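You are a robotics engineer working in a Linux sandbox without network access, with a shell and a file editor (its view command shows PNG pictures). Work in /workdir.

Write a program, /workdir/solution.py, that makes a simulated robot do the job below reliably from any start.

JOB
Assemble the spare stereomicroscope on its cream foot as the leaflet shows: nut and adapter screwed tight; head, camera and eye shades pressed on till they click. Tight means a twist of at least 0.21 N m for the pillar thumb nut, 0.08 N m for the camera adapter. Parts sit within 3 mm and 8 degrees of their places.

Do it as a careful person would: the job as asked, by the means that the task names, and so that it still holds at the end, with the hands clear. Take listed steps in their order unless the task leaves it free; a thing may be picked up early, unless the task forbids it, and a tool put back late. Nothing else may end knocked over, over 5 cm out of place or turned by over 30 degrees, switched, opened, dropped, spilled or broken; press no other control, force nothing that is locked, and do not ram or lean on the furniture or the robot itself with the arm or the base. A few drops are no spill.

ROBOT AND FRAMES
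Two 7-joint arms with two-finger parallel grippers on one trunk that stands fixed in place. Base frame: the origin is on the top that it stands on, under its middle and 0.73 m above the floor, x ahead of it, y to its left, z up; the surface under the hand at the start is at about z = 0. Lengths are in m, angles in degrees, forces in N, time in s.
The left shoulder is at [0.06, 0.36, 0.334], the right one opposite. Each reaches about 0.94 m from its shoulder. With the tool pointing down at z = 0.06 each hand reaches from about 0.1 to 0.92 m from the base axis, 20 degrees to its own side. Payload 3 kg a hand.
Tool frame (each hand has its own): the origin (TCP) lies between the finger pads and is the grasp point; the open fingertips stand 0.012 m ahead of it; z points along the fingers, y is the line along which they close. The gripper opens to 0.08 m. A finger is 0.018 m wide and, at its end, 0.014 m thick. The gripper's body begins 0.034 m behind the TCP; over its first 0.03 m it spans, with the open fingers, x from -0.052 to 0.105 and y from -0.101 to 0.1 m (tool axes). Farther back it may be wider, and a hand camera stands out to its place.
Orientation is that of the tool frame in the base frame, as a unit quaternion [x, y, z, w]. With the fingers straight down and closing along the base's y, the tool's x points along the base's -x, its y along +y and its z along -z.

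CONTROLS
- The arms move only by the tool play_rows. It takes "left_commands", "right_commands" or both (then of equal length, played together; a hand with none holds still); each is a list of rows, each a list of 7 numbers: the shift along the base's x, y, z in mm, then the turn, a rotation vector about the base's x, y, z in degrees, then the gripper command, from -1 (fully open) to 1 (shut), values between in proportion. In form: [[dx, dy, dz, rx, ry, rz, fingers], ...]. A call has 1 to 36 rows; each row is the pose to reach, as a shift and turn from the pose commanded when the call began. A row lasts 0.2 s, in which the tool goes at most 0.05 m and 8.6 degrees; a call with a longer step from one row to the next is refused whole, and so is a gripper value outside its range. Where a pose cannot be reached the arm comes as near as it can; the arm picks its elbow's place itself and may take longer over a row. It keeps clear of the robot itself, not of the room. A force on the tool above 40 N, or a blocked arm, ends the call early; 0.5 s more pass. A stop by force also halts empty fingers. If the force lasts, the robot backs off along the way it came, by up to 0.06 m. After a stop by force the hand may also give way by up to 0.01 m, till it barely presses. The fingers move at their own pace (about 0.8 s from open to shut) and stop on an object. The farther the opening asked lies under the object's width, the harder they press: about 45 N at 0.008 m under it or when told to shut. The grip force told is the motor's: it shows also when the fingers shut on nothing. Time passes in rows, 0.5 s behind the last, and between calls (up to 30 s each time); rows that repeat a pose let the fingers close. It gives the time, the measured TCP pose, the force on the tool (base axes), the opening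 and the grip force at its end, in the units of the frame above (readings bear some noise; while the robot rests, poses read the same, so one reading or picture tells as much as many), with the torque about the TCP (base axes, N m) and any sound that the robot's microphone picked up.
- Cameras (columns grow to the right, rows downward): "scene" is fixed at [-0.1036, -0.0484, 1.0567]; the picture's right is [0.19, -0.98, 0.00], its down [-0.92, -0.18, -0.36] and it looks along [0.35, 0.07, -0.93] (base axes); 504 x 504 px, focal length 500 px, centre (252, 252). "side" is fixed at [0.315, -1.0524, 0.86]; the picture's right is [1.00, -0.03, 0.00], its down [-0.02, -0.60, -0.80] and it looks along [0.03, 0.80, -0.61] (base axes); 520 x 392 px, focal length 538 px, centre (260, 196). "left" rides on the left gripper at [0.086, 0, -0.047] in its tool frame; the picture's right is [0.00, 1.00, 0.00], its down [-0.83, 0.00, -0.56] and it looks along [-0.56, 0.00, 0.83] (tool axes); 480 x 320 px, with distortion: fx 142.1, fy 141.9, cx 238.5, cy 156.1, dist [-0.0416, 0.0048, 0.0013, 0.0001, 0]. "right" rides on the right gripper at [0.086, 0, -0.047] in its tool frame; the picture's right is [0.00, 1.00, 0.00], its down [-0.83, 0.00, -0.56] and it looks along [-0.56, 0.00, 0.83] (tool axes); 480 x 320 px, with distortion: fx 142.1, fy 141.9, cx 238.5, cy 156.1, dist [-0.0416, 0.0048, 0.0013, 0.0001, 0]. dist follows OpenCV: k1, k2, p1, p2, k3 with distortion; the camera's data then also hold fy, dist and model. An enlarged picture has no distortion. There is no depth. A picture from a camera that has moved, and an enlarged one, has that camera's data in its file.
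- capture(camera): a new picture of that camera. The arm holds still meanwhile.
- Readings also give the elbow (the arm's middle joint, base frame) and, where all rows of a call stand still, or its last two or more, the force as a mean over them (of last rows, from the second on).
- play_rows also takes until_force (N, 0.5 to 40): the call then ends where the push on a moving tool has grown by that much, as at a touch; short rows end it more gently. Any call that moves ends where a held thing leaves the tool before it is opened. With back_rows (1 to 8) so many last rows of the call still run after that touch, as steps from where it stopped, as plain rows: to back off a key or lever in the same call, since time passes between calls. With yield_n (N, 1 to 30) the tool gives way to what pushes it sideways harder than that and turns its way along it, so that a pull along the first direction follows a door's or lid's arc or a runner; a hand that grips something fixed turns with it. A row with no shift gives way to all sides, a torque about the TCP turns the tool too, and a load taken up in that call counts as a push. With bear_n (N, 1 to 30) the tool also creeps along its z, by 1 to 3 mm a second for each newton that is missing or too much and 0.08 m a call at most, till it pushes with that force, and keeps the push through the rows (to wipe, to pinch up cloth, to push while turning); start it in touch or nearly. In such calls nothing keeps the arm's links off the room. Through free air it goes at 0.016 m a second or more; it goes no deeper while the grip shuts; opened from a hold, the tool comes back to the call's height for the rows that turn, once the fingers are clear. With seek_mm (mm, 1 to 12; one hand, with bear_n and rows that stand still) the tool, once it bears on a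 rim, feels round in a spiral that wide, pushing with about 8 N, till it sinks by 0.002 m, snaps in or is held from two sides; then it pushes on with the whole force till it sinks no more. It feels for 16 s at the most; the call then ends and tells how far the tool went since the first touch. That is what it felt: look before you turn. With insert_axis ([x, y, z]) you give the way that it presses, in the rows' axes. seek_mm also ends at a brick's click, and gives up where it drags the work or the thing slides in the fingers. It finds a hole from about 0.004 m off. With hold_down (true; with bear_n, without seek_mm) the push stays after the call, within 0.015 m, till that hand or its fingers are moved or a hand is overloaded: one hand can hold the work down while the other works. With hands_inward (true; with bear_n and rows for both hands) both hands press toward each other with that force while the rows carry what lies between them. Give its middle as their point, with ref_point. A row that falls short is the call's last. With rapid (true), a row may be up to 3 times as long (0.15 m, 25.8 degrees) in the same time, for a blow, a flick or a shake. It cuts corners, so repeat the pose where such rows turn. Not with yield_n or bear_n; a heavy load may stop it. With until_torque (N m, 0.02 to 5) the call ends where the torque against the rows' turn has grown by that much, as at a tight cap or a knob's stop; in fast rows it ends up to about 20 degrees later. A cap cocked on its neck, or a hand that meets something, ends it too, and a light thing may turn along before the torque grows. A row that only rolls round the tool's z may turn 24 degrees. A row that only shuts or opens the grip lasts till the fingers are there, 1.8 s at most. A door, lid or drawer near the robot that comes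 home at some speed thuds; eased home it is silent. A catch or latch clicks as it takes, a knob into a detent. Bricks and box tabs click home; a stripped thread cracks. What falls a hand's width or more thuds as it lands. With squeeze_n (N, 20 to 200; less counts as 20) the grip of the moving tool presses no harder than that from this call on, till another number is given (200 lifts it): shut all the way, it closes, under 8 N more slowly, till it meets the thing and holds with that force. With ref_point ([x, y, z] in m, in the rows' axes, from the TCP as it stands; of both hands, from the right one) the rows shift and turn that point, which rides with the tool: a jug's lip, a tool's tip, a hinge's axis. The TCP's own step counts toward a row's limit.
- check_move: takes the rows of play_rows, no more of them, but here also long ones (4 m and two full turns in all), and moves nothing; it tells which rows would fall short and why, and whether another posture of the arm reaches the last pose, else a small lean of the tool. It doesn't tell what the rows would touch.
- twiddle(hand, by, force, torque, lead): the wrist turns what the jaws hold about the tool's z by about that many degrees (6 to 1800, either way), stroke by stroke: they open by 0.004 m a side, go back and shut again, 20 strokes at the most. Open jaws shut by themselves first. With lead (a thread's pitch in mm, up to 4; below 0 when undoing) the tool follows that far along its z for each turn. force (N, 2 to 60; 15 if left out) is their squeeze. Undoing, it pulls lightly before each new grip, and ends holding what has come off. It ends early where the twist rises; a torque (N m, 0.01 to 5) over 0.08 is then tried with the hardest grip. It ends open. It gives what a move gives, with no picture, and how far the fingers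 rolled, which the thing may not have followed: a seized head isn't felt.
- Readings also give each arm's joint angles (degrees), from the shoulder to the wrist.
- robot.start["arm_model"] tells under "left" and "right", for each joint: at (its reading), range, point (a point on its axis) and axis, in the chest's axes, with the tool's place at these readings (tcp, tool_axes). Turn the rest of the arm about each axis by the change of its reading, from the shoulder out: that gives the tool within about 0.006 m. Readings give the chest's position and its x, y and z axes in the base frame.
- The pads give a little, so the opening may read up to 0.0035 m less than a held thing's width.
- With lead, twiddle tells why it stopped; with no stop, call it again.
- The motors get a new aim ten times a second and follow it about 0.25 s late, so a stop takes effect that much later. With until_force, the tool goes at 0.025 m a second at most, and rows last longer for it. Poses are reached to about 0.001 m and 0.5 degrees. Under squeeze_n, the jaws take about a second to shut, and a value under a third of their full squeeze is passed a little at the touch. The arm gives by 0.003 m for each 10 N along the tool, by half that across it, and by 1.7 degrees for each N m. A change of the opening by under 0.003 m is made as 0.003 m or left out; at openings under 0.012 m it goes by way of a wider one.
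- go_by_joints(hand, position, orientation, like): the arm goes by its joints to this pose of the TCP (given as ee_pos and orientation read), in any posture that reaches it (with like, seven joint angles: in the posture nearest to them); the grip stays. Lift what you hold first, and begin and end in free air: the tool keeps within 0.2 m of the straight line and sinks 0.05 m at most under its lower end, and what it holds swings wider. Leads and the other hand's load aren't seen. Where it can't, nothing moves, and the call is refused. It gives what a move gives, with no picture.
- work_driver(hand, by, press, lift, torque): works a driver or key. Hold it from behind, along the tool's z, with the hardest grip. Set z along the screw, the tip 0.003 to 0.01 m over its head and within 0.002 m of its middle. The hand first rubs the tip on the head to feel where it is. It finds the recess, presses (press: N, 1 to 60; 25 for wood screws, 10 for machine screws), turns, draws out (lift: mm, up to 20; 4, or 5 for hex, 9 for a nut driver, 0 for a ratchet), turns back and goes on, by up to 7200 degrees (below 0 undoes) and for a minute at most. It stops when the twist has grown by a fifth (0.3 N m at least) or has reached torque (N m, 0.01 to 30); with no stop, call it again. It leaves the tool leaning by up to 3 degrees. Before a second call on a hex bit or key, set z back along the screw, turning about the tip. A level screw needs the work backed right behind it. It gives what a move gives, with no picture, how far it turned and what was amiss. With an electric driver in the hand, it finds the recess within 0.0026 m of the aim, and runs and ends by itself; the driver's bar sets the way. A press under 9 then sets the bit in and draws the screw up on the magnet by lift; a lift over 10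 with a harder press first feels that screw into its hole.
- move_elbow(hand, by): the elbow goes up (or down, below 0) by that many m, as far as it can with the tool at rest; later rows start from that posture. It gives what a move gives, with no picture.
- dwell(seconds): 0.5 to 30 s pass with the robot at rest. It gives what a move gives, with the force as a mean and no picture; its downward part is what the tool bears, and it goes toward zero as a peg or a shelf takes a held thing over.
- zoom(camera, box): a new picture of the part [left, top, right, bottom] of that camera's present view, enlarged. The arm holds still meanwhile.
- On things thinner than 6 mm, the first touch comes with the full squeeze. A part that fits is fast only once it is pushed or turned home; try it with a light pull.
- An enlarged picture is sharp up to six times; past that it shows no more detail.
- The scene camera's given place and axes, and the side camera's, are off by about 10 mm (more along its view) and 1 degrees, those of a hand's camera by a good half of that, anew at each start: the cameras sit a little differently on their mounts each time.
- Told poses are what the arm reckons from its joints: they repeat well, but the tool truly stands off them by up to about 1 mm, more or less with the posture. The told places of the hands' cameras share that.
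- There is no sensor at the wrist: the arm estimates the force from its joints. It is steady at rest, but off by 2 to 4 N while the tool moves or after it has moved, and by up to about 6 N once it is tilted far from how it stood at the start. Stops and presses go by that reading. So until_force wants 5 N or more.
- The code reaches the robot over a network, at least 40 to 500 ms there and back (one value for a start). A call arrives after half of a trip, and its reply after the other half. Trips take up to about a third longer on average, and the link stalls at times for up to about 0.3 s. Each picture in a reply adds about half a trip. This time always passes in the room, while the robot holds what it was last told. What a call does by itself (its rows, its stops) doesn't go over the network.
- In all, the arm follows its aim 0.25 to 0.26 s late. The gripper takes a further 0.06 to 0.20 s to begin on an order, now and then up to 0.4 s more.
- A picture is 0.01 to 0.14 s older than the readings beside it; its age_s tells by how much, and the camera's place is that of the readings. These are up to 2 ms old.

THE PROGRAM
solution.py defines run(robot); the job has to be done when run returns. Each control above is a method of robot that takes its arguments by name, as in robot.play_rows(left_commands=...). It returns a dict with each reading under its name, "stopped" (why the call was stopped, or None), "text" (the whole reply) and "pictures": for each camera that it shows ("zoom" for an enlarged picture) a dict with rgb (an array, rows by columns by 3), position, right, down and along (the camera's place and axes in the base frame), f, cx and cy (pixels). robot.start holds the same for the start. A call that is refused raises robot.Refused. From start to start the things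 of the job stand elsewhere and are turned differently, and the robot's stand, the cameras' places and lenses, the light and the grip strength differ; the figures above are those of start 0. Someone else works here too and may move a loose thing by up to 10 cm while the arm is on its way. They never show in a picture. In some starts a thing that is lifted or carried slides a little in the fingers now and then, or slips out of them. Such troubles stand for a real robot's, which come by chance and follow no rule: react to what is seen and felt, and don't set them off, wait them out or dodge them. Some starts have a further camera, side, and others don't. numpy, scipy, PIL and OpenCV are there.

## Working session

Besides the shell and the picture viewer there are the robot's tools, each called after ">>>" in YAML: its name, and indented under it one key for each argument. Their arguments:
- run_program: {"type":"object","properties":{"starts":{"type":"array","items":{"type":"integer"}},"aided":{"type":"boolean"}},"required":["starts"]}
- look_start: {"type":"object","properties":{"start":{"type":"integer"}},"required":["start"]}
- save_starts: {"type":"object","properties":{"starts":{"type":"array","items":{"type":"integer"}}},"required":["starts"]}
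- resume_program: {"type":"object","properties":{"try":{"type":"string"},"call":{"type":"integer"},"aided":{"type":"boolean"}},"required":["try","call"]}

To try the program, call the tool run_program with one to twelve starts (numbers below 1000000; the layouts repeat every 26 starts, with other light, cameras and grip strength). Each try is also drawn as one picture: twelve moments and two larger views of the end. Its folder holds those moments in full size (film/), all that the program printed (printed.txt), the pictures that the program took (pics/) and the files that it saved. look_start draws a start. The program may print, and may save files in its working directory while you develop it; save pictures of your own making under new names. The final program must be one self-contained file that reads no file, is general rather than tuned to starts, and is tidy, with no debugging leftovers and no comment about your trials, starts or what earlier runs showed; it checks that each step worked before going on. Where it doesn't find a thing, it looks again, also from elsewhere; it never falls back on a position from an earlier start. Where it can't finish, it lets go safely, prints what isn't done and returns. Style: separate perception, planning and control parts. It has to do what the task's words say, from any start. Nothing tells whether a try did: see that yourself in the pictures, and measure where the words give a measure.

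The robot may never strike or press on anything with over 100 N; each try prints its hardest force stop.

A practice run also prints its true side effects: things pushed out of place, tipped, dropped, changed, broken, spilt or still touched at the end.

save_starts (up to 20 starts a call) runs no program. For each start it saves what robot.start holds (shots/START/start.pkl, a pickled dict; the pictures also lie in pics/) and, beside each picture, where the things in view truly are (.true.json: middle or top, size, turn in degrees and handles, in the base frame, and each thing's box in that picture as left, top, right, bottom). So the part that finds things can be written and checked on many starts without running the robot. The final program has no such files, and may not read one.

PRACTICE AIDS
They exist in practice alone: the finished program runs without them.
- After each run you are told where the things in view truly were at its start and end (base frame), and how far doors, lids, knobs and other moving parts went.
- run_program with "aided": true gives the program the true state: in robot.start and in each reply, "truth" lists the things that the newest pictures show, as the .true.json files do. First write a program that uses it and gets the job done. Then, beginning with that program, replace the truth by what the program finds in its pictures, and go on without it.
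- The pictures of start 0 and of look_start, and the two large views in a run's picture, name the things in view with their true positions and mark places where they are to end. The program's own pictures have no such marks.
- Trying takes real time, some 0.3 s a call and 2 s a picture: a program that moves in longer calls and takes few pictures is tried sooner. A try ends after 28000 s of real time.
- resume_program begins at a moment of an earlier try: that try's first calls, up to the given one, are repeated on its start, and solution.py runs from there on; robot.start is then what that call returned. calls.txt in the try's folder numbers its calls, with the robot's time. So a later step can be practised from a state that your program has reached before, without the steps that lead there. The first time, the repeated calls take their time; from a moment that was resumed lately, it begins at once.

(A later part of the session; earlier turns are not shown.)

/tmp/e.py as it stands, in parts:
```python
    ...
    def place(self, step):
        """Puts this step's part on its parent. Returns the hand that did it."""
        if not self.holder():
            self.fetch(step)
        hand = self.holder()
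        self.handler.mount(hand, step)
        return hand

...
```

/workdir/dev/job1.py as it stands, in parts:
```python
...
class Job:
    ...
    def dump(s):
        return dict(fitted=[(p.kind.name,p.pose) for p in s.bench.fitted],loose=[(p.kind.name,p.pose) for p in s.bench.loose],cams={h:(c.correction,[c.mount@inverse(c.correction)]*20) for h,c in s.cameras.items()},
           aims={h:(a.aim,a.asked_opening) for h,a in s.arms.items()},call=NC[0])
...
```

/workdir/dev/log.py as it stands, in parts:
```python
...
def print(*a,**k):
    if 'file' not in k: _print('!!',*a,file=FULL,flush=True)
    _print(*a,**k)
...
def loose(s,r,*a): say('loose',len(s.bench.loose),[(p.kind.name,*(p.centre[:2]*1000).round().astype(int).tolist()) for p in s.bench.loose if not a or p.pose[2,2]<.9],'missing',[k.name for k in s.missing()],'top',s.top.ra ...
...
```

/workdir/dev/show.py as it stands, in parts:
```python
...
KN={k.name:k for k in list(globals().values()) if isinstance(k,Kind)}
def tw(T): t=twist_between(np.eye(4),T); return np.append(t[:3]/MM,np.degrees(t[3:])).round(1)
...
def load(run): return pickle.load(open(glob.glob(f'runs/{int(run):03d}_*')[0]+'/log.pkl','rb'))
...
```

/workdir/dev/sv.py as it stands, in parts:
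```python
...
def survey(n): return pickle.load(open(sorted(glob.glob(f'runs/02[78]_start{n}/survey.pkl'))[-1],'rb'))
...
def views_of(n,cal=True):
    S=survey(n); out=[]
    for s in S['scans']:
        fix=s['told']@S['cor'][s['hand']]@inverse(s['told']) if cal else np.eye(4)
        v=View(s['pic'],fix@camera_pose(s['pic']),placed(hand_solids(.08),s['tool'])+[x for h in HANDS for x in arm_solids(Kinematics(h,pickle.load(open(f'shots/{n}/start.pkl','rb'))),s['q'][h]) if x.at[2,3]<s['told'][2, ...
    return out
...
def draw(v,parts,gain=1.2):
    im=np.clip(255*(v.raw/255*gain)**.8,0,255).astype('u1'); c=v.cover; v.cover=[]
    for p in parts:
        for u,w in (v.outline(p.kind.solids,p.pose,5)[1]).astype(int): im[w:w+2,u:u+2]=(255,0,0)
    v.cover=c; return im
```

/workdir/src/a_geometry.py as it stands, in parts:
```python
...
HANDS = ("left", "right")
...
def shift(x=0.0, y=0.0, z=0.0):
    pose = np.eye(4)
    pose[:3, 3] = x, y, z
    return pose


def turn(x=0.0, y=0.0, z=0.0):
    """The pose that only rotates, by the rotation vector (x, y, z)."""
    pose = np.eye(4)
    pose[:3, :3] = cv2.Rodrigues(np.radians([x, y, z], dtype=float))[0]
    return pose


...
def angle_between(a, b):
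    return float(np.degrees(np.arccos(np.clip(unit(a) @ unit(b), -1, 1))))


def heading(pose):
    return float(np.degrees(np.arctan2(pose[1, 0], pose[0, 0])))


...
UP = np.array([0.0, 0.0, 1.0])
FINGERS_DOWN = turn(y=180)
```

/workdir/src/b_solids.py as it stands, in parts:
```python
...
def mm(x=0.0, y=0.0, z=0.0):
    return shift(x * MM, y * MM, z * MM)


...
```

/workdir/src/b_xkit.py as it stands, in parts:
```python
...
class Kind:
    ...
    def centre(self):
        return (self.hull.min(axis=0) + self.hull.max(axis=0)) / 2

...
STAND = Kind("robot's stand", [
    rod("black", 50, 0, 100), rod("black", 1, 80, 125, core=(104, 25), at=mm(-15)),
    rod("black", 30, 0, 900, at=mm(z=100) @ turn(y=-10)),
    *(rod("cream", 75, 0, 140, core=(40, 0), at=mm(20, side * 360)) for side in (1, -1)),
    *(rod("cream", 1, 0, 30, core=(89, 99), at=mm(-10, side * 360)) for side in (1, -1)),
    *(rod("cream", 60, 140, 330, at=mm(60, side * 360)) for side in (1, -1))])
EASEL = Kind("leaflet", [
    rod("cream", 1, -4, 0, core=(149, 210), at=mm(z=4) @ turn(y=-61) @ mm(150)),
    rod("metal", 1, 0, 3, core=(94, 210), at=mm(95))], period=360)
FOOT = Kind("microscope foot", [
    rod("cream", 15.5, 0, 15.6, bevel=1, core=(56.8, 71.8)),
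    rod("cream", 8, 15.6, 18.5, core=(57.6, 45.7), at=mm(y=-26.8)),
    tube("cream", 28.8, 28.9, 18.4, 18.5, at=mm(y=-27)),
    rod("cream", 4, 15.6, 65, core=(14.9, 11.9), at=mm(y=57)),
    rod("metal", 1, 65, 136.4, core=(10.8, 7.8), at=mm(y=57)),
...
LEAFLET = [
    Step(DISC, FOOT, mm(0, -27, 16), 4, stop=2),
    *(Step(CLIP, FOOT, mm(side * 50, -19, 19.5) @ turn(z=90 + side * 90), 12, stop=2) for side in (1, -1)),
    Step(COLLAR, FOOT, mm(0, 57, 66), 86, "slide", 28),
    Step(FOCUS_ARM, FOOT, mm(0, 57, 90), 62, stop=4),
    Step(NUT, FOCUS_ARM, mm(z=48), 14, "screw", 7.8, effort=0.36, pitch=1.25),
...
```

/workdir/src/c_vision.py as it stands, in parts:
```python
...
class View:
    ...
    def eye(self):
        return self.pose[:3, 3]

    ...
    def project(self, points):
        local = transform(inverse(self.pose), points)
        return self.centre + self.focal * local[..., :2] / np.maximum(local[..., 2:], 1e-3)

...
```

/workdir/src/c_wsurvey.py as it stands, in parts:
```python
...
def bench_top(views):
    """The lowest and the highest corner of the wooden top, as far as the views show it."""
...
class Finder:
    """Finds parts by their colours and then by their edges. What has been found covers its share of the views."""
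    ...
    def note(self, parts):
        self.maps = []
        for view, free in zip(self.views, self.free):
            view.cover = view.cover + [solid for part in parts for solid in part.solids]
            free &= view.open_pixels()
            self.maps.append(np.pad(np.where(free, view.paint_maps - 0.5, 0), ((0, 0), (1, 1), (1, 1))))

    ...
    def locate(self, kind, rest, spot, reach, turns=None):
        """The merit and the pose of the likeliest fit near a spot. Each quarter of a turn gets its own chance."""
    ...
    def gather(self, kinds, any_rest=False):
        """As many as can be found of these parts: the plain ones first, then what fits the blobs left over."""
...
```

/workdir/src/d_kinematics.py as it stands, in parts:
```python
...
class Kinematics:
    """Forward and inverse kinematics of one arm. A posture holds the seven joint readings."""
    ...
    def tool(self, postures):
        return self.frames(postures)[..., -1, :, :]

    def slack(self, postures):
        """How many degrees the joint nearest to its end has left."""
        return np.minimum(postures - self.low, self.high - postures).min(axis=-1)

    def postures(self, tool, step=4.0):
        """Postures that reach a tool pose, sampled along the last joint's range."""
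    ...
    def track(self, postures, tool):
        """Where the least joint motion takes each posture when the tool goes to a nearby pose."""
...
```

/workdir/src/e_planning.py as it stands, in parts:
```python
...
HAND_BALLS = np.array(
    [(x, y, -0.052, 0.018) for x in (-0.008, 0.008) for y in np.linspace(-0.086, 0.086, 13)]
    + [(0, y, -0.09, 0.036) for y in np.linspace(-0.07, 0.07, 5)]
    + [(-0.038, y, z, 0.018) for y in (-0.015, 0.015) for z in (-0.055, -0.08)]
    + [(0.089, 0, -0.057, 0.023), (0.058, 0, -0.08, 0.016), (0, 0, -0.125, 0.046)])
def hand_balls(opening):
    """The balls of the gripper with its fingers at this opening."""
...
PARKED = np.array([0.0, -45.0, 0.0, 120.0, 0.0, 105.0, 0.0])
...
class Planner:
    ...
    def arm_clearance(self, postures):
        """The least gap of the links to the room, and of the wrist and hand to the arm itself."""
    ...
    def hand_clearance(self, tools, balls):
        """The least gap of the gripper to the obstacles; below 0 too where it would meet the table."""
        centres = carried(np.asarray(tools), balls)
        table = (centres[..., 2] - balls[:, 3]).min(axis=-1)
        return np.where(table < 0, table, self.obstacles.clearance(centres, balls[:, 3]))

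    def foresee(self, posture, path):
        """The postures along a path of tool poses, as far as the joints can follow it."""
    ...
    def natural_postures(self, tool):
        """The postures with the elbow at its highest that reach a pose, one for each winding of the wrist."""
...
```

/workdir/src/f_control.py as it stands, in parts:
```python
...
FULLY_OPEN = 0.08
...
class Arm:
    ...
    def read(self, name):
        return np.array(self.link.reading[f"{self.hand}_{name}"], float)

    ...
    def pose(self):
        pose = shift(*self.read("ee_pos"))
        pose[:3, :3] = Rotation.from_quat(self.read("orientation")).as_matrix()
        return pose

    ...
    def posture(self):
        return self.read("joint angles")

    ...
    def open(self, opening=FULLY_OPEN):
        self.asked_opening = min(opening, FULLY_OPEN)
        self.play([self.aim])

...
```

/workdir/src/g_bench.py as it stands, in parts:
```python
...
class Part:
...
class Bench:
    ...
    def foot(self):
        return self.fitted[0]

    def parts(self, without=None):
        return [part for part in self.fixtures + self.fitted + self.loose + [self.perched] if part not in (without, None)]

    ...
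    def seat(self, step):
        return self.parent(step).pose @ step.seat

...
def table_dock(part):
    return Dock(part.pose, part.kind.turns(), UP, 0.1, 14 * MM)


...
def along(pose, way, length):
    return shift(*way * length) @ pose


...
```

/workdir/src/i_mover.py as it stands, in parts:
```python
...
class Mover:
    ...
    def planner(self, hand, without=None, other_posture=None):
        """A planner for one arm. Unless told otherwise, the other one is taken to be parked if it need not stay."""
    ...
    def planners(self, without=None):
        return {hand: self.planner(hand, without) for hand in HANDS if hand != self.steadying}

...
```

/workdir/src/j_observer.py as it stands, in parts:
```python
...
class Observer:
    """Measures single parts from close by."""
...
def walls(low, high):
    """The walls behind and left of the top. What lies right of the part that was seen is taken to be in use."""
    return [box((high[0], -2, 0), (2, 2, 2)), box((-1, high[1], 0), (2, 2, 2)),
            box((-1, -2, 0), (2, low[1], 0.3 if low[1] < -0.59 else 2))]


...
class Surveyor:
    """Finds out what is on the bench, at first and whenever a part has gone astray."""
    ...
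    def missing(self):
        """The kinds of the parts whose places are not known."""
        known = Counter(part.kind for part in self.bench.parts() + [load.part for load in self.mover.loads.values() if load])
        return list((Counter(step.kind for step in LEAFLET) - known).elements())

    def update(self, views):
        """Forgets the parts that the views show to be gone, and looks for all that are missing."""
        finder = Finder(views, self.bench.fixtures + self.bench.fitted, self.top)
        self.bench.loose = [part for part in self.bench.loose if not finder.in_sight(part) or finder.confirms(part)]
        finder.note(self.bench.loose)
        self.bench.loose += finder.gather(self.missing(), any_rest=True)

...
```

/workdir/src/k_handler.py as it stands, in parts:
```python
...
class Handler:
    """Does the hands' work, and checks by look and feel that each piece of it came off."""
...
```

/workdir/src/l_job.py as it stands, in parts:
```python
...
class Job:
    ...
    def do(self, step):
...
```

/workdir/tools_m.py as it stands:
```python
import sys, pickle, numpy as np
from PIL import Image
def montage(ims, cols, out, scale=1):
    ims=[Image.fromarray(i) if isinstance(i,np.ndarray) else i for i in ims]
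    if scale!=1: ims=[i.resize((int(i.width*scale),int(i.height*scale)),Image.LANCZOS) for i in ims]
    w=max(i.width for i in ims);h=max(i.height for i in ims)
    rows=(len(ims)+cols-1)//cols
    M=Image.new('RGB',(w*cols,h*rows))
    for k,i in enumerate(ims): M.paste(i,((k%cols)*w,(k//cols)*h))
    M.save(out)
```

```bash
cd /workdir && export OMP_NUM_THREADS=1 OPENBLAS_NUM_THREADS=1 && grep -v "find_\|bears" runs/031_start1/detail.txt | cut -c1-200 | sed -n 4,22p; cat > dev/cache.py <<'EOF'
exec(open('/workdir/dev/sv.py').read())
out={}
for n in range(13):
    V=views_of(n); top=bench_top(V); foot=Part(FOOT,survey(n)['foot']); F=Finder(V,[Part(STAND,np.eye(4)),foot],top); m,e=F.locate(EASEL,np.eye(4),(.52,.05),.25,np.arange(-24,25,6)); F.note([Part(EASEL,e)])
    P=F.gather([s.kind for s in LEAFLET]); out[n]=dict(top=top,foot=foot.pose,easel=e,loose=[(p.kind.name,p.pose) for p in P])
pickle.dump(out,open('dev/layouts.pkl','wb'))
EOF
python3 dev/cache.py; cat > dev/sim.py <<'EOF'
# kinematic dry run of the whole job with perfect knowledge
exec(open('/workdir/dev/show.py').read().split("if __name__")[0])
import time,traceback
LAY=pickle.load(open('dev/layouts.pkl','rb'))
class Mock:
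    class Refused(Exception): pass
    def __init__(s,i):
        s.start=pickle.load(open(f'/workdir/shots/{i%13}/start.pkl','rb')); s.s=dict(s.start,stopped=None); s.k={h:Kinematics(h,s.start) for h in HANDS}; s.resets=0; s.rows=0; s.width=.03
        for h in HANDS: s.setq(h,PARKED)
        s.start.update(s.s)
    def setq(s,h,q):
        T=s.k[h].tool(np.array(q)); s.s=dict(s.s); s.s[h+'_joint angles']=list(q); s.s[h+'_ee_pos']=list(T[:3,3]); s.s[h+'_orientation']=list(Rotation.from_matrix(T[:3,:3]).as_quat()); return s.s
    def go_by_joints(s,hand,position,orientation,like):
        s.resets+=1; T=shift(*position); T[:3,:3]=Rotation.from_quat(orientation).as_matrix(); return dict(s.setq(hand,s.k[hand].track(np.array(like)[None],T)[0][0]))
    def play_rows(s,left_commands=None,right_commands=None,**kw):
        for h,rows in(('left',left_commands),('right',right_commands)):
            if rows:
                q=np.array(s.s[h+'_joint angles'])[None]; T0=s.k[h].tool(q[0]); s.rows+=len(rows)
                for r in rows:
                    T=turn(*r[3:6])@T0; T[:3,3]=T0[:3,3]+np.array(r[:3])/1000; q,_=s.k[h].track(q,T)
                    if s.k[h].slack(q[0])<0: print('    LIMIT',h,q[0].round()); return dict(s.s,stopped='limit')
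                s.setq(h,q[0]); s.s[h+'_width']=.04*(1-rows[-1][6]) or s.width
        return dict(s.s)
    def twiddle(s,**kw): return dict(s.s,stopped='torque asked for')
Observer.look=lambda *a:None
for m in('find_loose','find_assembly','find_seat'): setattr(Observer,m,lambda *a:None)
def fos(s,v,step):
    b=s.bench
    if not b.perched: b.perched=Part(step.kind,b.seat(step)@mm(z=step.stop*(step.action=='screw')))
Observer.find_on_seat=fos
_screw=Handler.screw
def screw(s,h,a,step): r=_screw(s,h,a,step); s.bench.perched.pose=s.bench.seat(step); return r
Handler.screw=screw
_grasp=Handler.grasp
def grasp(s,hand,grip,name): s.link.robot.width=grip.width; _grasp(s,hand,grip,name)
Handler.grasp=grasp
Handler.press=lambda *a:None
OUT=[]
_pick=Handler.pick
def pick(s,T,part,step):
    OUT.append(f"{part.kind.name[:5]}{T.hand[0].upper()}{T.cost:.0f}"+('r' if T.place.dock.pose[2,3]<.1 and np.linalg.norm(T.place.dock.pose[:2,3]-s.bench.foot.pose[:2,3])>.08 else '')); ORIG[part.kind]=ORIG.get(part.kind,[])+[Part(part.kind,part.pose.copy())]; LAST[0]=part
    if VERB: print('  pick',part.kind.name,T.hand,(part.centre*1000).round(),'grip',tw(T.grip.tool@FINGERS_DOWN),'cost %.1f %.1f %.1f'%(T.cost,T.pick.cost,T.place.cost),T.pick.posture.round(),T.place.posture.round())
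    _pick(s,T,part,step)
Handler.pick=pick
ORIG={}; LAST=[None]; VERB=os.environ.get('V')
def search(s,kind,near): s.bench.loose.append(LAST[0])
Surveyor.search=search
_st=Handler.steady_head
def st(s,h,g,a): OUT.append(f"HOLD{h[0].upper()}{a.cost:.0f}/{g.tool[0,3]*1000:.0f}/{angle_between(g.tool[:3,2],-UP):.0f}"); _st(s,h,g,a)
Handler.steady_head=st
def make(n):
    L=LAY[n%13]; j=Job(Mock(n)); b=j.bench; b.room=walls(*L['top']); j.surveyor.top=L['top']; b.fixtures.append(Part(EASEL,L['easel'])); b.fitted=[Part(FOOT,L['foot'].copy())]; b.loose=[Part(KN[k],p.copy()) for k,p in L['loose']]
    return j
def assembled(n,count):
    j=make(n); b=j.bench
    for st_ in LEAFLET[:count]:
        b.loose.remove(next(p for p in b.loose if p.kind is st_.kind)); b.fitted.append(Part(st_.kind,b.seat(st_)))
    return j
if __name__=='__main__' and len(sys.argv)>1:
  for n in map(int,sys.argv[1:]):
    j=make(n); OUT.clear(); t=time.time(); Job.ATTEMPTS=3
    for step in LEAFLET:
        try: j.do(step)
        except Trouble as e:
            OUT.append('FAIL:'+step.kind.name); b=j.bench
            for h in HANDS: j.mover.loads[h]=None; j.mover.exits[h]=None; j.mover.link.reading=j.mover.link.robot.setq(h,PARKED); j.mover.arms[h].aim=j.mover.arms[h].pose
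            j.mover.steadying=None
            if step.kind not in j.surveyor.missing() and not b.perched: b.loose.remove(next(p for p in b.loose if p.kind is step.kind))
            b.perched=None; b.fitted.append(Part(step.kind,b.seat(step)))
    print(n,' '.join(OUT),'resets',j.mover.link.robot.resets,'rows',j.mover.link.robot.rows,round(time.time()-t),'s',flush=True)
EOF
cat > dev/sim_all.sh <<'EOF'
cd /workdir; export OMP_NUM_THREADS=1 OPENBLAS_NUM_THREADS=1; (python3 dev/sim.py ${1:-0 1 2 3 4 5 6} > /tmp/a.txt 2>&1 &  python3 dev/sim.py ${2:-7 8 9 10 11 12} > /tmp/b.txt 2>&1; wait); cat /tmp/a.txt /tmp/b.txt | uniq | cut -c1-260
EOF
bash dev/sim_all.sh
```

```text
cal left [ 3.1  0.4 -0.6  0.4  0.   0. ] [377.7 -18.3   0.    0.   -0.  -89.2]
loose 18 [('eye shade', 331, -394), ('eye shade', 424, -339), ('stage clip', 300, 112), ('zoom ring', 174, -232), ('focus wheel', 221, 181), ('camera', 259, -469), ('binocular head', 342, -174), ('sta
== step 0 stage disc call 90 t 123.3 foot [377.7 -18.3 -89.2] head 0.0
  pick right [134. 244.   4.] up 1.00 grip [  0.    0.   17.2   0.  -15.    0. ] cost 5.6 4.6 0.2 [ 81.  25.   2. 123.  22.  22. -57.] [ 53.  11.  -5. 156.  -8.  -1.  11.]
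      # 98 play_rows  {'right hand out of reach, approached as far as the arm can': "row 1 (row 1: the arm would meet the robot's body; short by 0.006 m and 0.0 degrees)"}
!! stage disc: the right arm was held up: right hand out of reach, approached as far as the arm can
    v20 confirms stage clip [-1.2  0.3 -0.  -0.   0.   0.6] 0.78 
    v20 confirms focus wheel [-1.   0.4  0.   0.   0.   0. ] 0.58 
    v20 confirms binocular head [-0.3  0.2 -0.   0.  -0.   0. ] 0.64 
    v20 confirms stage clip [-1.1  0.6  0.   0.  -0.   0. ] 0.8 
    v20 confirms pillar thumb nut [-0.4  0.1  0.   0.   0.   0. ] 0.65 
    v20 confirms stop collar [-0.3  0.   0.  -0.   0.   0.7] 0.73 
    v20 confirms light ring [-0.5 -0.5 -0.   0.  -0.   0. ] 0.63 
    v20 confirms focus arm [-1.1  1.  -0.  -0.  -0.  -0.2] 0.48 
    v20 confirms focus wheel [-0.8  0.4 -0.   0.  -0.  -0. ] 0.79 
    v20 confirms zoom objective [-1.  -1.1 -0.   0.  -0.   0. ] 0.56 
    v20 confirms eyepiece [-0.7 -0.4  0.   0.  -0.   0. ] 0.63 
    v20 confirms eyepiece [ 0.1  1.2 -0.   0.  -0.  -0. ] 0.36 
loose 18 [('camera adapter', 449, -271)] missing [] top [-0.05 -0.61  0.73  0.59] easel [array([512.8,  -6.5,  -6.5])]
camera adapter: no hand can steady the head
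0 stageR2 stageL1 stageR3 stop R3 focusL1 pillaR0 focusL3 focusL3 lightL0 zoom L2 zoom L1 binocL0 camerL5 FAIL:camera adapter camerR1 eyepiL0 eyepiL1 eye sL1 eye sR1 resets 58 rows 1880 6 s
pillar thumb nut: no hand can get at the pillar thumb nut
camera adapter: no hand can steady the head
1 stageR6 stageR2 stageR2 stop L4 focusR2 FAIL:pillar thumb nut focusR3 focusL1 lightL0 zoom L2 zoom L2 binocL1 camerR7 FAIL:camera adapter camerR3 eyepiL0 eyepiR0 eye sR0 eye sL1 resets 64 rows 1816 9 s
stage clip: no hand can get at the stage clip
2 stageR1 stageL2 FAIL:stage clip stop R4 focusL2 pillaL1 focusL2 focusL3 lightL1 zoom L1 zoom R2 binocL1 camerR6 HOLDL1/-38/90 camerL0 eyepiR2 eyepiR2 eye sR0 eye sR2 resets 78 rows 2041 9 s
camera: no hand can get at the camera
3 stageR2 stageL4 stageL4 stop R4 focusL1 pillaR0 focusL1 focusR5 lightL1 zoom L4 zoom R0 binocL2 camerL4 HOLDL1/-38/90 FAIL:camera eyepiL1 eyepiL2 eye sL1 eye sR2 resets 58 rows 2185 8 s
pillar thumb nut: no hand can get at the pillar thumb nut
camera adapter: no hand can get at the camera adapter
4 stageL1 stageR1 stageL1 stop R3 focusR6 FAIL:pillar thumb nut focusL5 focusL10 lightR1 zoom L1 zoom L6 binocL3 FAIL:camera adapter camerR0 eyepiL0 eyepiL5 eye sR2 eye sR2 resets 53 rows 1763 8 s
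focus wheel: no hand can get at the focus wheel
binocular head: no hand can get at the binocular head
camera adapter: no hand can steady the head
eye shade: no hand can get at the eye shade
5 stageR5 stageL1 stageL2 stop L3 focusR1 pillaR0 focusL2 FAIL:focus wheel lightL3 zoom L1 zoom R0 FAIL:binocular head camerR5 FAIL:camera adapter camerL0 eyepiL2 eyepiR3 eye sL0 FAIL:eye shade resets 50 rows 1596 8 s
binocular head: no hand can get at the binocular head
camera adapter: no hand can get at the camera adapter
6 stageR1 stageR2 stageR2 stop L4 focusR1 pillaR0 focusR3 focusL8 lightL1 zoom L3 zoom R0 FAIL:binocular head FAIL:camera adapter camerL0 eyepiR0 eyepiL2 eye sL0 eye sL1 resets 49 rows 1807 6 s
stage disc: no hand can get at the stage disc
stage clip: no hand can get at the stage clip
binocular head: no hand can get at the binocular head
7 FAIL:stage disc FAIL:stage clip stageR5r stageR2 stop R4 focusL1 pillaL0 focusL1 focusL4 lightL1 zoom L0 zoom L6 FAIL:binocular head camerR8r camerL4 HOLDL1/-38/90 camerL0 eyepiR0 eyepiR0 eye sR1 eye sR1 resets 55 rows 1932 9 s
camera adapter: no hand can get at the camera adapter
8 stageL4 stageL2 stageR3 stop L4 focusR1 pillaL1 focusL1 focusR4 lightR0 zoom L0 zoom L7 binocL0 FAIL:camera adapter camerL0 eyepiL0 eyepiR2 eye sR1 eye sL8 resets 71 rows 2037 6 s
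stage clip: no hand can get at the stage clip
camera adapter: no hand can steady the head
9 stageR2 stageR2r stageR2 FAIL:stage clip stop R4 focusL1 pillaL2 focusR1 focusR1 lightL5 zoom L0 zoom L8 binocL2r binocR0 camerL6 FAIL:camera adapter camerL3 eyepiL1 eyepiR2 eye sR1 eye sR0 resets 71 rows 2074 8 s
camera adapter: no hand can get at the camera adapter
10 stageL4 stageL2 stageR3 stop R4 focusR1 pillaL0 focusR3 focusR2 lightR1 zoom L0 zoom L0 binocL2 FAIL:camera adapter camerL3 eyepiL2 eyepiL4 eye sR1 eye sL3 resets 57 rows 1859 9 s
camera adapter: no hand can steady the head
eyepiece: the left arm has no free way
eye shade: no hand can get at the eye shade
11 stageR1 stageR3 stageR4r stageR3r stageR5 stop R4 focusL1 pillaR0 focusR1 focusR3 lightR0 zoom L2 zoom R2 binocR1 camerL8 FAIL:camera adapter camerL1 eyepiL0 eyepiL3 FAIL:eyepiece eye sR1 FAIL:eye shade resets 64 rows 2158 23 s
pillar thumb nut: no hand can get at the pillar thumb nut
12 stageL1 stageR2 stageR3 stop L4 focusR2 FAIL:pillar thumb nut focusL3 focusL2 lightR1 zoom L0 zoom L0 binocR1 camerR7 HOLDL3/-38/80 camerL4 eyepiR0 eyepiR2 eye sR0 eye sR0 resets 64 rows 2037 9 s
```

```bash
cd /workdir && export OMP_NUM_THREADS=1 OPENBLAS_NUM_THREADS=1 && cat > dev/why.py <<'EOF'
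__name__='x'; exec(open('/workdir/dev/sim.py').read())
def why(planner,grip,dock,C):
    balls=hand_balls(min(grip.width+dock.gape,FULLY_OPEN)); body,fingers=balls[:len(HAND_BALLS)],balls[len(HAND_BALLS):]
    for choice in dock.turns:
        tool=dock.pose@choice@grip.tool
        if tool[2,2]>.3: continue
        path=[along(tool,dock.way,l) for l in np.linspace(dock.length,dock.depth,7)]
        if planner.hand_clearance(path[-1],fingers)<.0002 or planner.hand_clearance(path[:-1]+[along(path[-1],dock.way,.005)],fingers).min()<.0015: C['finger']+=1; continue
        if planner.hand_clearance(path,body).min()<.003: C['body']+=1; continue
        Q=planner.natural_postures(path[0])
        if not Q: C['noIK' if not len(planner.kinematics.postures(path[0])) else 'unnat']+=1
        for q in Q:
            P=planner.foresee(q,path)
            if len(P)<7: C['follow']+=1
            elif planner.kinematics.slack(P).min()<2.5: C['slack']+=1
            elif planner.arm_clearance(P).min()<.005: C['arm']+=1
            else: C['OK']+=1
for a in sys.argv[1:]:
    n,i=map(int,a.split(':')); step=LEAFLET[i]; j=make(n); b=j.bench
    for st_ in LEAFLET[:i]:
        if st_.kind is not step.kind: b.loose.remove(next(p for p in b.loose if p.kind is st_.kind))
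        b.fitted.append(Part(st_.kind,b.seat(st_)))
    for part in [p for p in b.loose if p.kind is step.kind]:
        r=[]
        for h,pl in j.mover.planners(part).items():
            C=Counter()
            for g in step.kind.grips: why(pl,g,table_dock(part),C)
            r.append((h[0],dict(C)))
        if not any('OK' in c for _,c in r):
            near=sorted((round(np.linalg.norm((p.centre-part.centre)[:2])*1000),p.kind.name) for p in b.parts(part) if p.kind is not STAND)[:3]
            print(n,step.kind.name,(part.centre[:2]*1000).round(),round(heading(part.pose)),r,near)
        else: print(n,step.kind.name,(part.centre[:2]*1000).round(),'pickable',[h for h,c in r if 'OK' in c])
EOF
python3 dev/why.py 1:5 2:2 3:13 4:5 4:12 5:7 5:11 5:17 6:11 6:12 7:0 7:1 7:11 8:12 9:2 10:12 11:17 12:5 | sed "s/'//g" | cut -c1-260
```

```text
1 pillar thumb nut [305. 406.] 0 [(l, {unnat: 24}), (r, {follow: 23, noIK: 1})] [(239, focus wheel), (246, focus wheel), (286, eyepiece)]
2 stage clip [216. 402.] -122 [(l, {unnat: 27, body: 23, noIK: 6}), (r, {arm: 21, noIK: 12, body: 23})] [(87, focus wheel), (109, stop collar), (157, focus arm)]
2 stage clip [491. 440.] pickable [l]
3 camera [ 88. -48.] 0 [(l, {finger: 81, body: 39}), (r, {finger: 81, body: 39})] [(244, stage clip), (249, binocular head), (255, light ring)]
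4 pillar thumb nut [118.  31.] 0 [(l, {body: 14, finger: 10}), (r, {body: 14, finger: 10})] [(114, stop collar), (154, focus arm), (162, microscope foot)]
4 camera adapter [420. -80.] 125 [(l, {finger: 84, body: 2, arm: 4}), (r, {finger: 84, body: 2, arm: 3, follow: 1})] [(108, eye shade), (128, stage clip), (131, binocular head)]
5 focus wheel [393. 171.] pickable [l, r]
5 focus wheel [  6. 228.] 0 [(l, {finger: 80, body: 30, slack: 3, follow: 1, unnat: 6}), (r, {finger: 80, body: 31, unnat: 2, follow: 3, arm: 4})] [(211, camera adapter), (296, eye shade), (336, eyepiece)]
5 binocular head [ 442. -268.] -83 [(l, {body: 2}), (r, {body: 2})] [(107, camera), (195, eye shade), (209, eyepiece)]
5 eye shade [ 254. -214.] pickable [l, r]
5 eye shade [104. -51.] 0 [(l, {body: 68, finger: 52}), (r, {body: 68, finger: 52})] [(173, eye shade), (185, eyepiece), (212, eyepiece)]
6 binocular head [ 332. -100.] -87 [(l, {finger: 2}), (r, {finger: 2})] [(75, eyepiece), (110, eye shade), (119, eyepiece)]
6 camera adapter [  52. -108.] -133 [(l, {finger: 84, arm: 1, body: 5}), (r, {finger: 84, unnat: 1, body: 5})] [(191, eyepiece), (284, eye shade), (299, stage clip)]
7 stage disc [121. 472.] 0 [(l, {finger: 132, body: 90, unnat: 12, follow: 6}), (r, {finger: 132, body: 91, noIK: 17})] [(133, stage clip), (213, binocular head), (223, stage clip)]
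7 stage clip [174. 350.] -162 [(l, {body: 48, finger: 8}), (r, {body: 48, finger: 8})] [(103, binocular head), (103, stage clip), (147, focus wheel)]
7 stage clip [146. 251.] pickable [r]
7 binocular head [274. 324.] 137 [(l, {unnat: 2}), (r, {arm: 1, slack: 1})] [(159, stage clip), (187, light ring), (187, stage disc)]
8 camera adapter [92.  5.] 11 [(l, {finger: 90}), (r, {finger: 90})] [(109, eye shade), (234, binocular head), (242, light ring)]
9 stage clip [209. 321.] pickable [r]
9 stage clip [101.  83.] -17 [(l, {body: 51, unnat: 5}), (r, {body: 51, arm: 5})] [(109, stop collar), (215, zoom objective), (261, stage clip)]
10 camera adapter [ 521. -382.] pickable [r]
11 eye shade [ 393. -508.] pickable [r]
11 eye shade [ 105. -240.] 0 [(l, {finger: 59, body: 55, arm: 3, unnat: 2, follow: 1}), (r, {finger: 59, body: 50, unnat: 9, follow: 2})] [(213, eye shade), (222, eyepiece), (248, stage clip)]
12 pillar thumb nut [160. 222.] 0 [(l, {unnat: 12, body: 12}), (r, {arm: 12, body: 12})] [(155, light ring), (190, focus wheel), (199, stage clip)]
```

```bash
cd /workdir && export OMP_NUM_THREADS=1 OPENBLAS_NUM_THREADS=1 && cat > /tmp/v.py <<'EOF'
exec(open('/workdir/dev/sv.py').read())
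ims=[]
for n,i,c in ((3,2,(.05,-.03)),(8,1,(.05,0)),(7,0,(.12,.42)),(5,1,(.05,.22))):
    v=views_of(n)[i]; u=v.project(np.array([*c,0.05])).astype(int); im=np.pad(draw(v,[Part(STAND,np.eye(4))],1.5),((250,250),(250,250),(0,0))); ims.append(im[u[1]+70:u[1]+430,u[0]+70:u[0]+430])
for n in (8,):
    for f in sorted(glob.glob(f'shots/{n}/pics/*side.png'))+sorted(glob.glob(f'start0/pics/*side.png')): ims.append(np.array(Image.open(f).convert('RGB'))[20:380,0:360])
print(len(ims)); montage(ims[:6],3,'m.png',1.4)
EOF
python3 /tmp/v.py
```

```text
6
```

View /workdir/m.png

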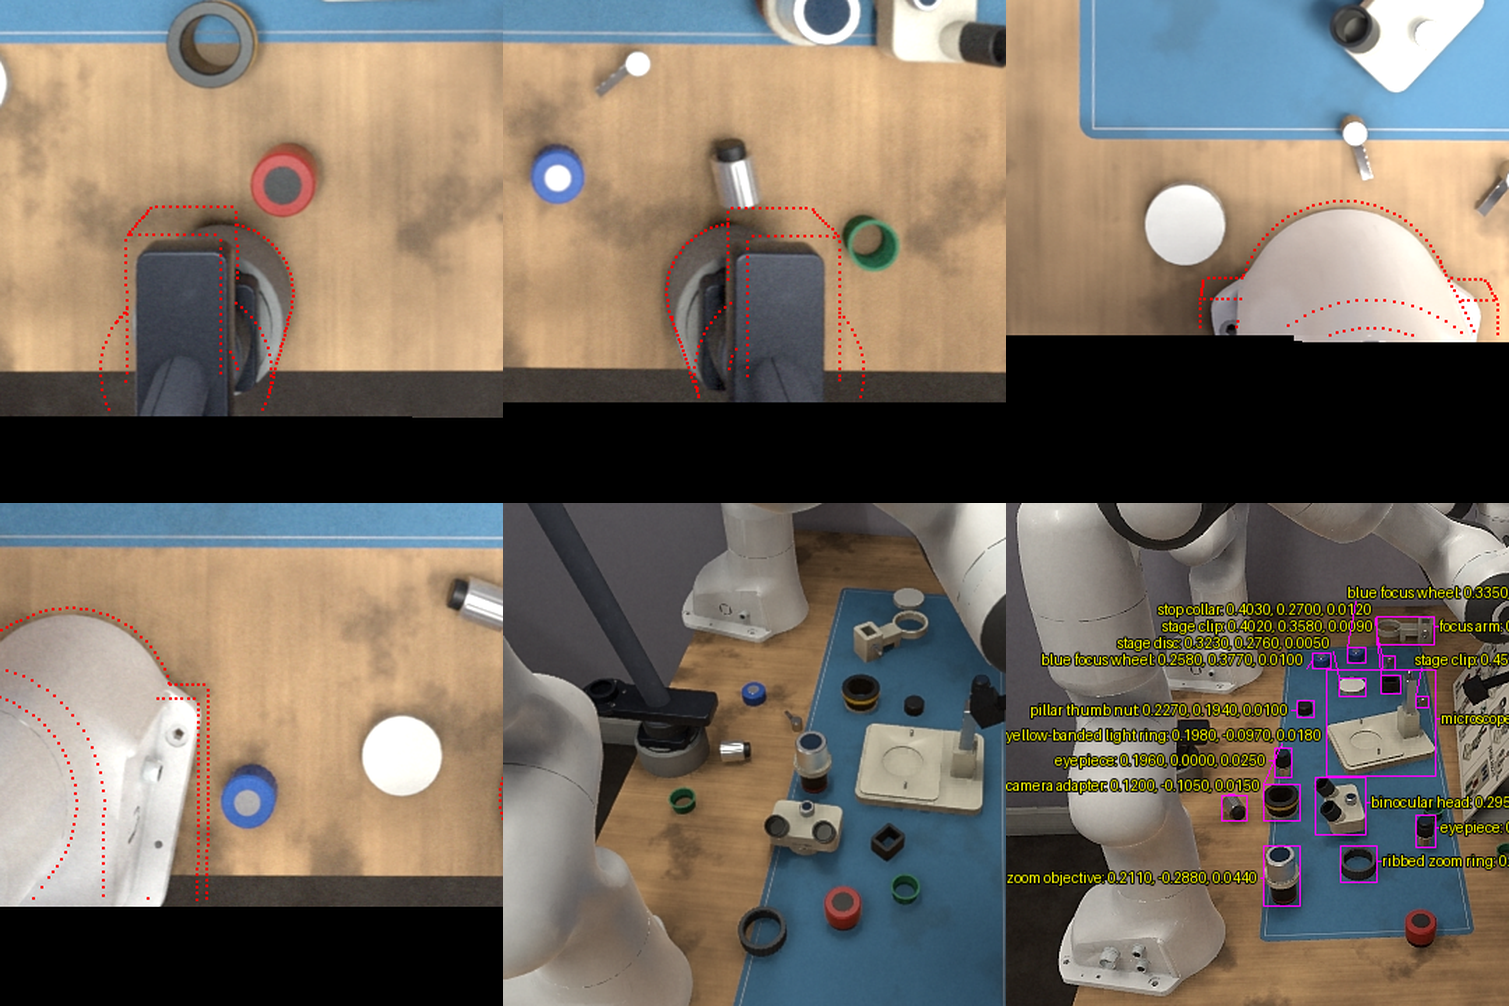

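```bash
cd /workdir && wc -l src/*.py dev/*.py && cat src/a_geometry.py src/b_solids.py
```

```text
    83 src/a_geometry.py
   125 src/b_solids.py
   168 src/b_xkit.py
   268 src/c_vision.py
   147 src/c_wsurvey.py
    90 src/d_kinematics.py
   274 src/e_planning.py
   126 src/f_control.py
   193 src/g_bench.py
   121 src/h_eyes.py
    93 src/i_mover.py
   219 src/j_observer.py
   174 src/k_handler.py
   156 src/l_job.py
    66 dev/ba.py
    47 dev/base0.py
    71 dev/base1.py
     6 dev/cache.py
     4 dev/ed.py
     9 dev/emb.py
     4 dev/emb_out.py
    14 dev/exp.py
    13 dev/exp1.py
    17 dev/exp_collect.py
    19 dev/exp_survey.py
   170 dev/job1.py
     5 dev/lib.py
    74 dev/log.py
    30 dev/mock.py
    16 dev/rect.py
    19 dev/shapes0.py
    20 dev/show.py
    70 dev/sim.py
    24 dev/sv.py
    20 dev/t.py
    13 dev/t_dbg.py
    10 dev/t_easel.py
    17 dev/t_find.py
    10 dev/t_kin.py
     8 dev/t_match.py
    15 dev/t_mount.py
    17 dev/t_null.py
    15 dev/t_room.py
    17 dev/vis.py
    32 dev/why.py
  3109 total
import copy
import itertools
from collections import Counter
from dataclasses import dataclass, field, replace
from functools import cached_property

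import cv2
import numpy as np
from scipy.optimize import least_squares
from scipy.spatial import ConvexHull
from scipy.spatial.transform import Rotation

MM = 1e-3
HANDS = ("left", "right")


class Trouble(Exception):
    """A step did not go as planned; the message says what was seen or felt."""


# ======================================================================================
# Geometry: a pose is a 4 x 4 matrix, lengths are in m, angles in degrees
# ======================================================================================

def shift(x=0.0, y=0.0, z=0.0):
    pose = np.eye(4)
    pose[:3, 3] = x, y, z
    return pose


def turn(x=0.0, y=0.0, z=0.0):
    """The pose that only rotates, by the rotation vector (x, y, z)."""
    pose = np.eye(4)
    pose[:3, :3] = cv2.Rodrigues(np.radians([x, y, z], dtype=float))[0]
    return pose


def inverse(pose):
    result = np.eye(4)
    result[:3, :3] = pose[:3, :3].T
    result[:3, 3] = -pose[:3, :3].T @ pose[:3, 3]
    return result


def transform(pose, points):
    return np.asarray(points, float) @ pose[:3, :3].T + pose[:3, 3]


def unit(vectors):
    return vectors / np.maximum(np.linalg.norm(vectors, axis=-1, keepdims=True), 1e-12)


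def rotation_between(start, end):
    """The rotation vector, in base axes, that takes one pose's axes to the other's."""
    return np.degrees(cv2.Rodrigues(end[:3, :3] @ start[:3, :3].T)[0].ravel())


def blend(start, end, share):
    """The pose that lies this share of the straight way from start to end."""
    pose = turn(*share * rotation_between(start, end)) @ start
    pose[:3, 3] = start[:3, 3] + share * (end[:3, 3] - start[:3, 3])
    return pose


def gap(a, b):
    return float(np.linalg.norm(a[:3, 3] - b[:3, 3]))


def angle_between(a, b):
    return float(np.degrees(np.arccos(np.clip(unit(a) @ unit(b), -1, 1))))


def heading(pose):
    return float(np.degrees(np.arctan2(pose[1, 0], pose[0, 0])))


def wrap(degrees, period=360.0):
    return (degrees + period / 2) % period - period / 2


UP = np.array([0.0, 0.0, 1.0])
FINGERS_DOWN = turn(y=180)

# ======================================================================================
# The kit: solids that describe the parts, for the cameras and for the planner
# ======================================================================================

QUADRANTS = np.array([(1, 1), (-1, 1), (-1, -1), (1, -1)])


class Solid:
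    """A closed profile of (radius, height) corners, swept round z or round a rectangle of half sides `core`.

    Sizes are given in mm; `at` is the solid's pose within its part, and `paint` names its colour.
    """
    CELL = 0.2 * MM

    def __init__(self, paint, *profile, core=(0, 0), at=np.eye(4)):
        self.paint, self.at = paint, at
        self.profile, self.core = np.array(profile) * MM, np.array(core) * MM
        self.radius, self.top = self.profile.max(axis=0)
        self.bottom = self.profile[:, 1].min()
        corners = (self.profile - (0, self.bottom)) / self.CELL + 2
        corners[self.profile[:, 0] == 0, 0] = -2
        section = np.zeros((int(corners[:, 1].max()) + 3, int(corners[:, 0].max()) + 3), np.uint8)
        cv2.fillPoly(section, [np.round(corners).astype(np.int32)], 1)
        self.section = cv2.erode(section, np.ones((3, 3), np.uint8)) > 0

    def rim(self, radius, spacing):
        """Anchors on the core and outward directions of points spaced round the solid."""
        count = int(np.clip(np.pi / 2 * radius / spacing + 0.5, 0 if self.core.any() else 3, 24))
        anchors, angles = [], []
        for index, quadrant in enumerate(QUADRANTS):
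            start, end = quadrant * self.core, QUADRANTS[(index + 1) % 4] * self.core
            steps = int(np.clip(np.abs(end - start).max() / spacing + 0.5, 0, 60))
            anchors += [start] * count + [start + (end - start) * (k + 0.5) / steps for k in range(steps)]
            angles += [index + (k + 0.5) / count for k in range(count)] + [index + 1] * steps
        angles = np.array(angles) * np.pi / 2
        return np.reshape(anchors, (-1, 2)), np.stack([np.cos(angles), np.sin(angles)], axis=1)

    def ring(self, radius, height, spacing):
        anchors, outward = self.rim(radius, spacing)
        zeros = np.zeros((len(anchors), 1))
        return (np.hstack([anchors + radius * outward, zeros + height]),
                np.hstack([-outward[:, 1:], outward[:, :1], zeros]))

    def segments(self):
        return zip(self.profile, np.roll(self.profile, -1, axis=0))

    def edges(self, eye, spacing):
        """Points on the creases and on the contours seen from `eye`, with their tangents (part frame)."""
        found = [self.ring(radius, height, spacing) for radius, height in self.profile if radius > 0]
        eye = transform(inverse(self.at), eye)
        for (r0, z0), (r1, z1) in self.segments():
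            count = int(min(abs(z1 - z0) / spacing, 20))
            if count < 1 or min(r0, r1) == 0:
                continue
            share = (np.arange(count)[:, None] + 0.5) / count
            for quadrant in QUADRANTS:
                toward = eye[:2] - quadrant * self.core
                cosine = (r0 + (eye[2] - z0) * (r1 - r0) / (z1 - z0)) / np.linalg.norm(toward)
                for side in (-1, 1) if abs(cosine) < 1 else ():
                    angle = np.arctan2(toward[1], toward[0]) + side * np.arccos(cosine)
                    outward = np.array([np.cos(angle), np.sin(angle)])
                    if (outward * quadrant > 0).all():
                        a, b = (np.append(quadrant * self.core + r * outward, z) for r, z in ((r0, z0), (r1, z1)))
                        found.append((a + share * (b - a), np.tile(unit(b - a), (count, 1))))
        points, tangents = (np.concatenate(group) for group in zip(*found))
        return transform(self.at, points), tangents @ self.at[:3, :3].T

    def skin(self, spacing):
        """Points spread over the solid's faces (part frame)."""
        points = []
        for start, end in self.segments():
            count = int(np.linalg.norm(end - start) / spacing) + 1 if max(start[0], end[0]) > 0 else 0
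            points += [self.ring(*start + (end - start) * (k + 0.5) / count, spacing)[0] for k in range(count)]
            if start[0] == 0:
                xs, ys = (np.linspace(-half, half, int(2 * half / spacing) + 1) for half in self.core)
                points.append([(x, y, start[1]) for x in xs for y in ys])
        return transform(self.at, np.concatenate(points))

    def corners(self, spacing=4 * MM):
        """Points on all the creases (part frame)."""
        return transform(self.at, np.concatenate([self.ring(r, z, spacing)[0] for r, z in self.profile]))

    def hides(self, points, eye):
        """Which points the solid hides from the eye (part frame)."""
        local = inverse(self.at)
        points, eye = transform(local, points), transform(local, eye)
        rays = eye - points
        rays = np.where(np.abs(rays) < 1e-9, 1e-9, rays)
        wide = self.core + self.radius
        bounds = (np.array([[*-wide, self.bottom], [*wide, self.top]])[:, None] - points) / rays
        enter, leave = np.maximum(bounds.min(axis=0).max(axis=1), 0), np.minimum(bounds.max(axis=0).min(axis=1), 1)
        crossing = np.flatnonzero(leave > enter)
        shares = enter[crossing, None] + (leave - enter)[crossing, None] * np.linspace(0.02, 0.98, 25)
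        probes = points[crossing, None] + shares[..., None] * rays[crossing, None]
        outside = np.maximum(np.abs(probes[..., :2]) - self.core, 0)
        rows = ((probes[..., 2] - self.bottom) / self.CELL + 2.5).astype(int)
        columns = (np.hypot(outside[..., 0], outside[..., 1]) / self.CELL + 2.5).astype(int)
        hidden = np.zeros(len(points), bool)
        hidden[crossing] = self.section[rows.clip(0, len(self.section) - 1),
                                        columns.clip(0, self.section.shape[1] - 1)].any(axis=1)
        return hidden

    def moved(self, pose):
        twin = copy.copy(self)
        twin.at = pose @ self.at
        return twin


def rod(paint, radius, bottom, top, bevel=0.0, **placing):
    """A full solid with straight sides and, if wanted, a bevel round its top."""
    shoulder = [(radius, top - bevel)] if bevel else []
    return Solid(paint, (0, bottom), (radius, bottom), *shoulder, (radius - bevel, top), (0, top), **placing)


def tube(paint, inner, outer, bottom, top, **placing):
    return Solid(paint, (inner, bottom), (outer, bottom), (outer, top), (inner, top), **placing)


def mm(x=0.0, y=0.0, z=0.0):
    return shift(x * MM, y * MM, z * MM)


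def placed(solids, pose):
    return [solid.moved(pose) for solid in solids]
```

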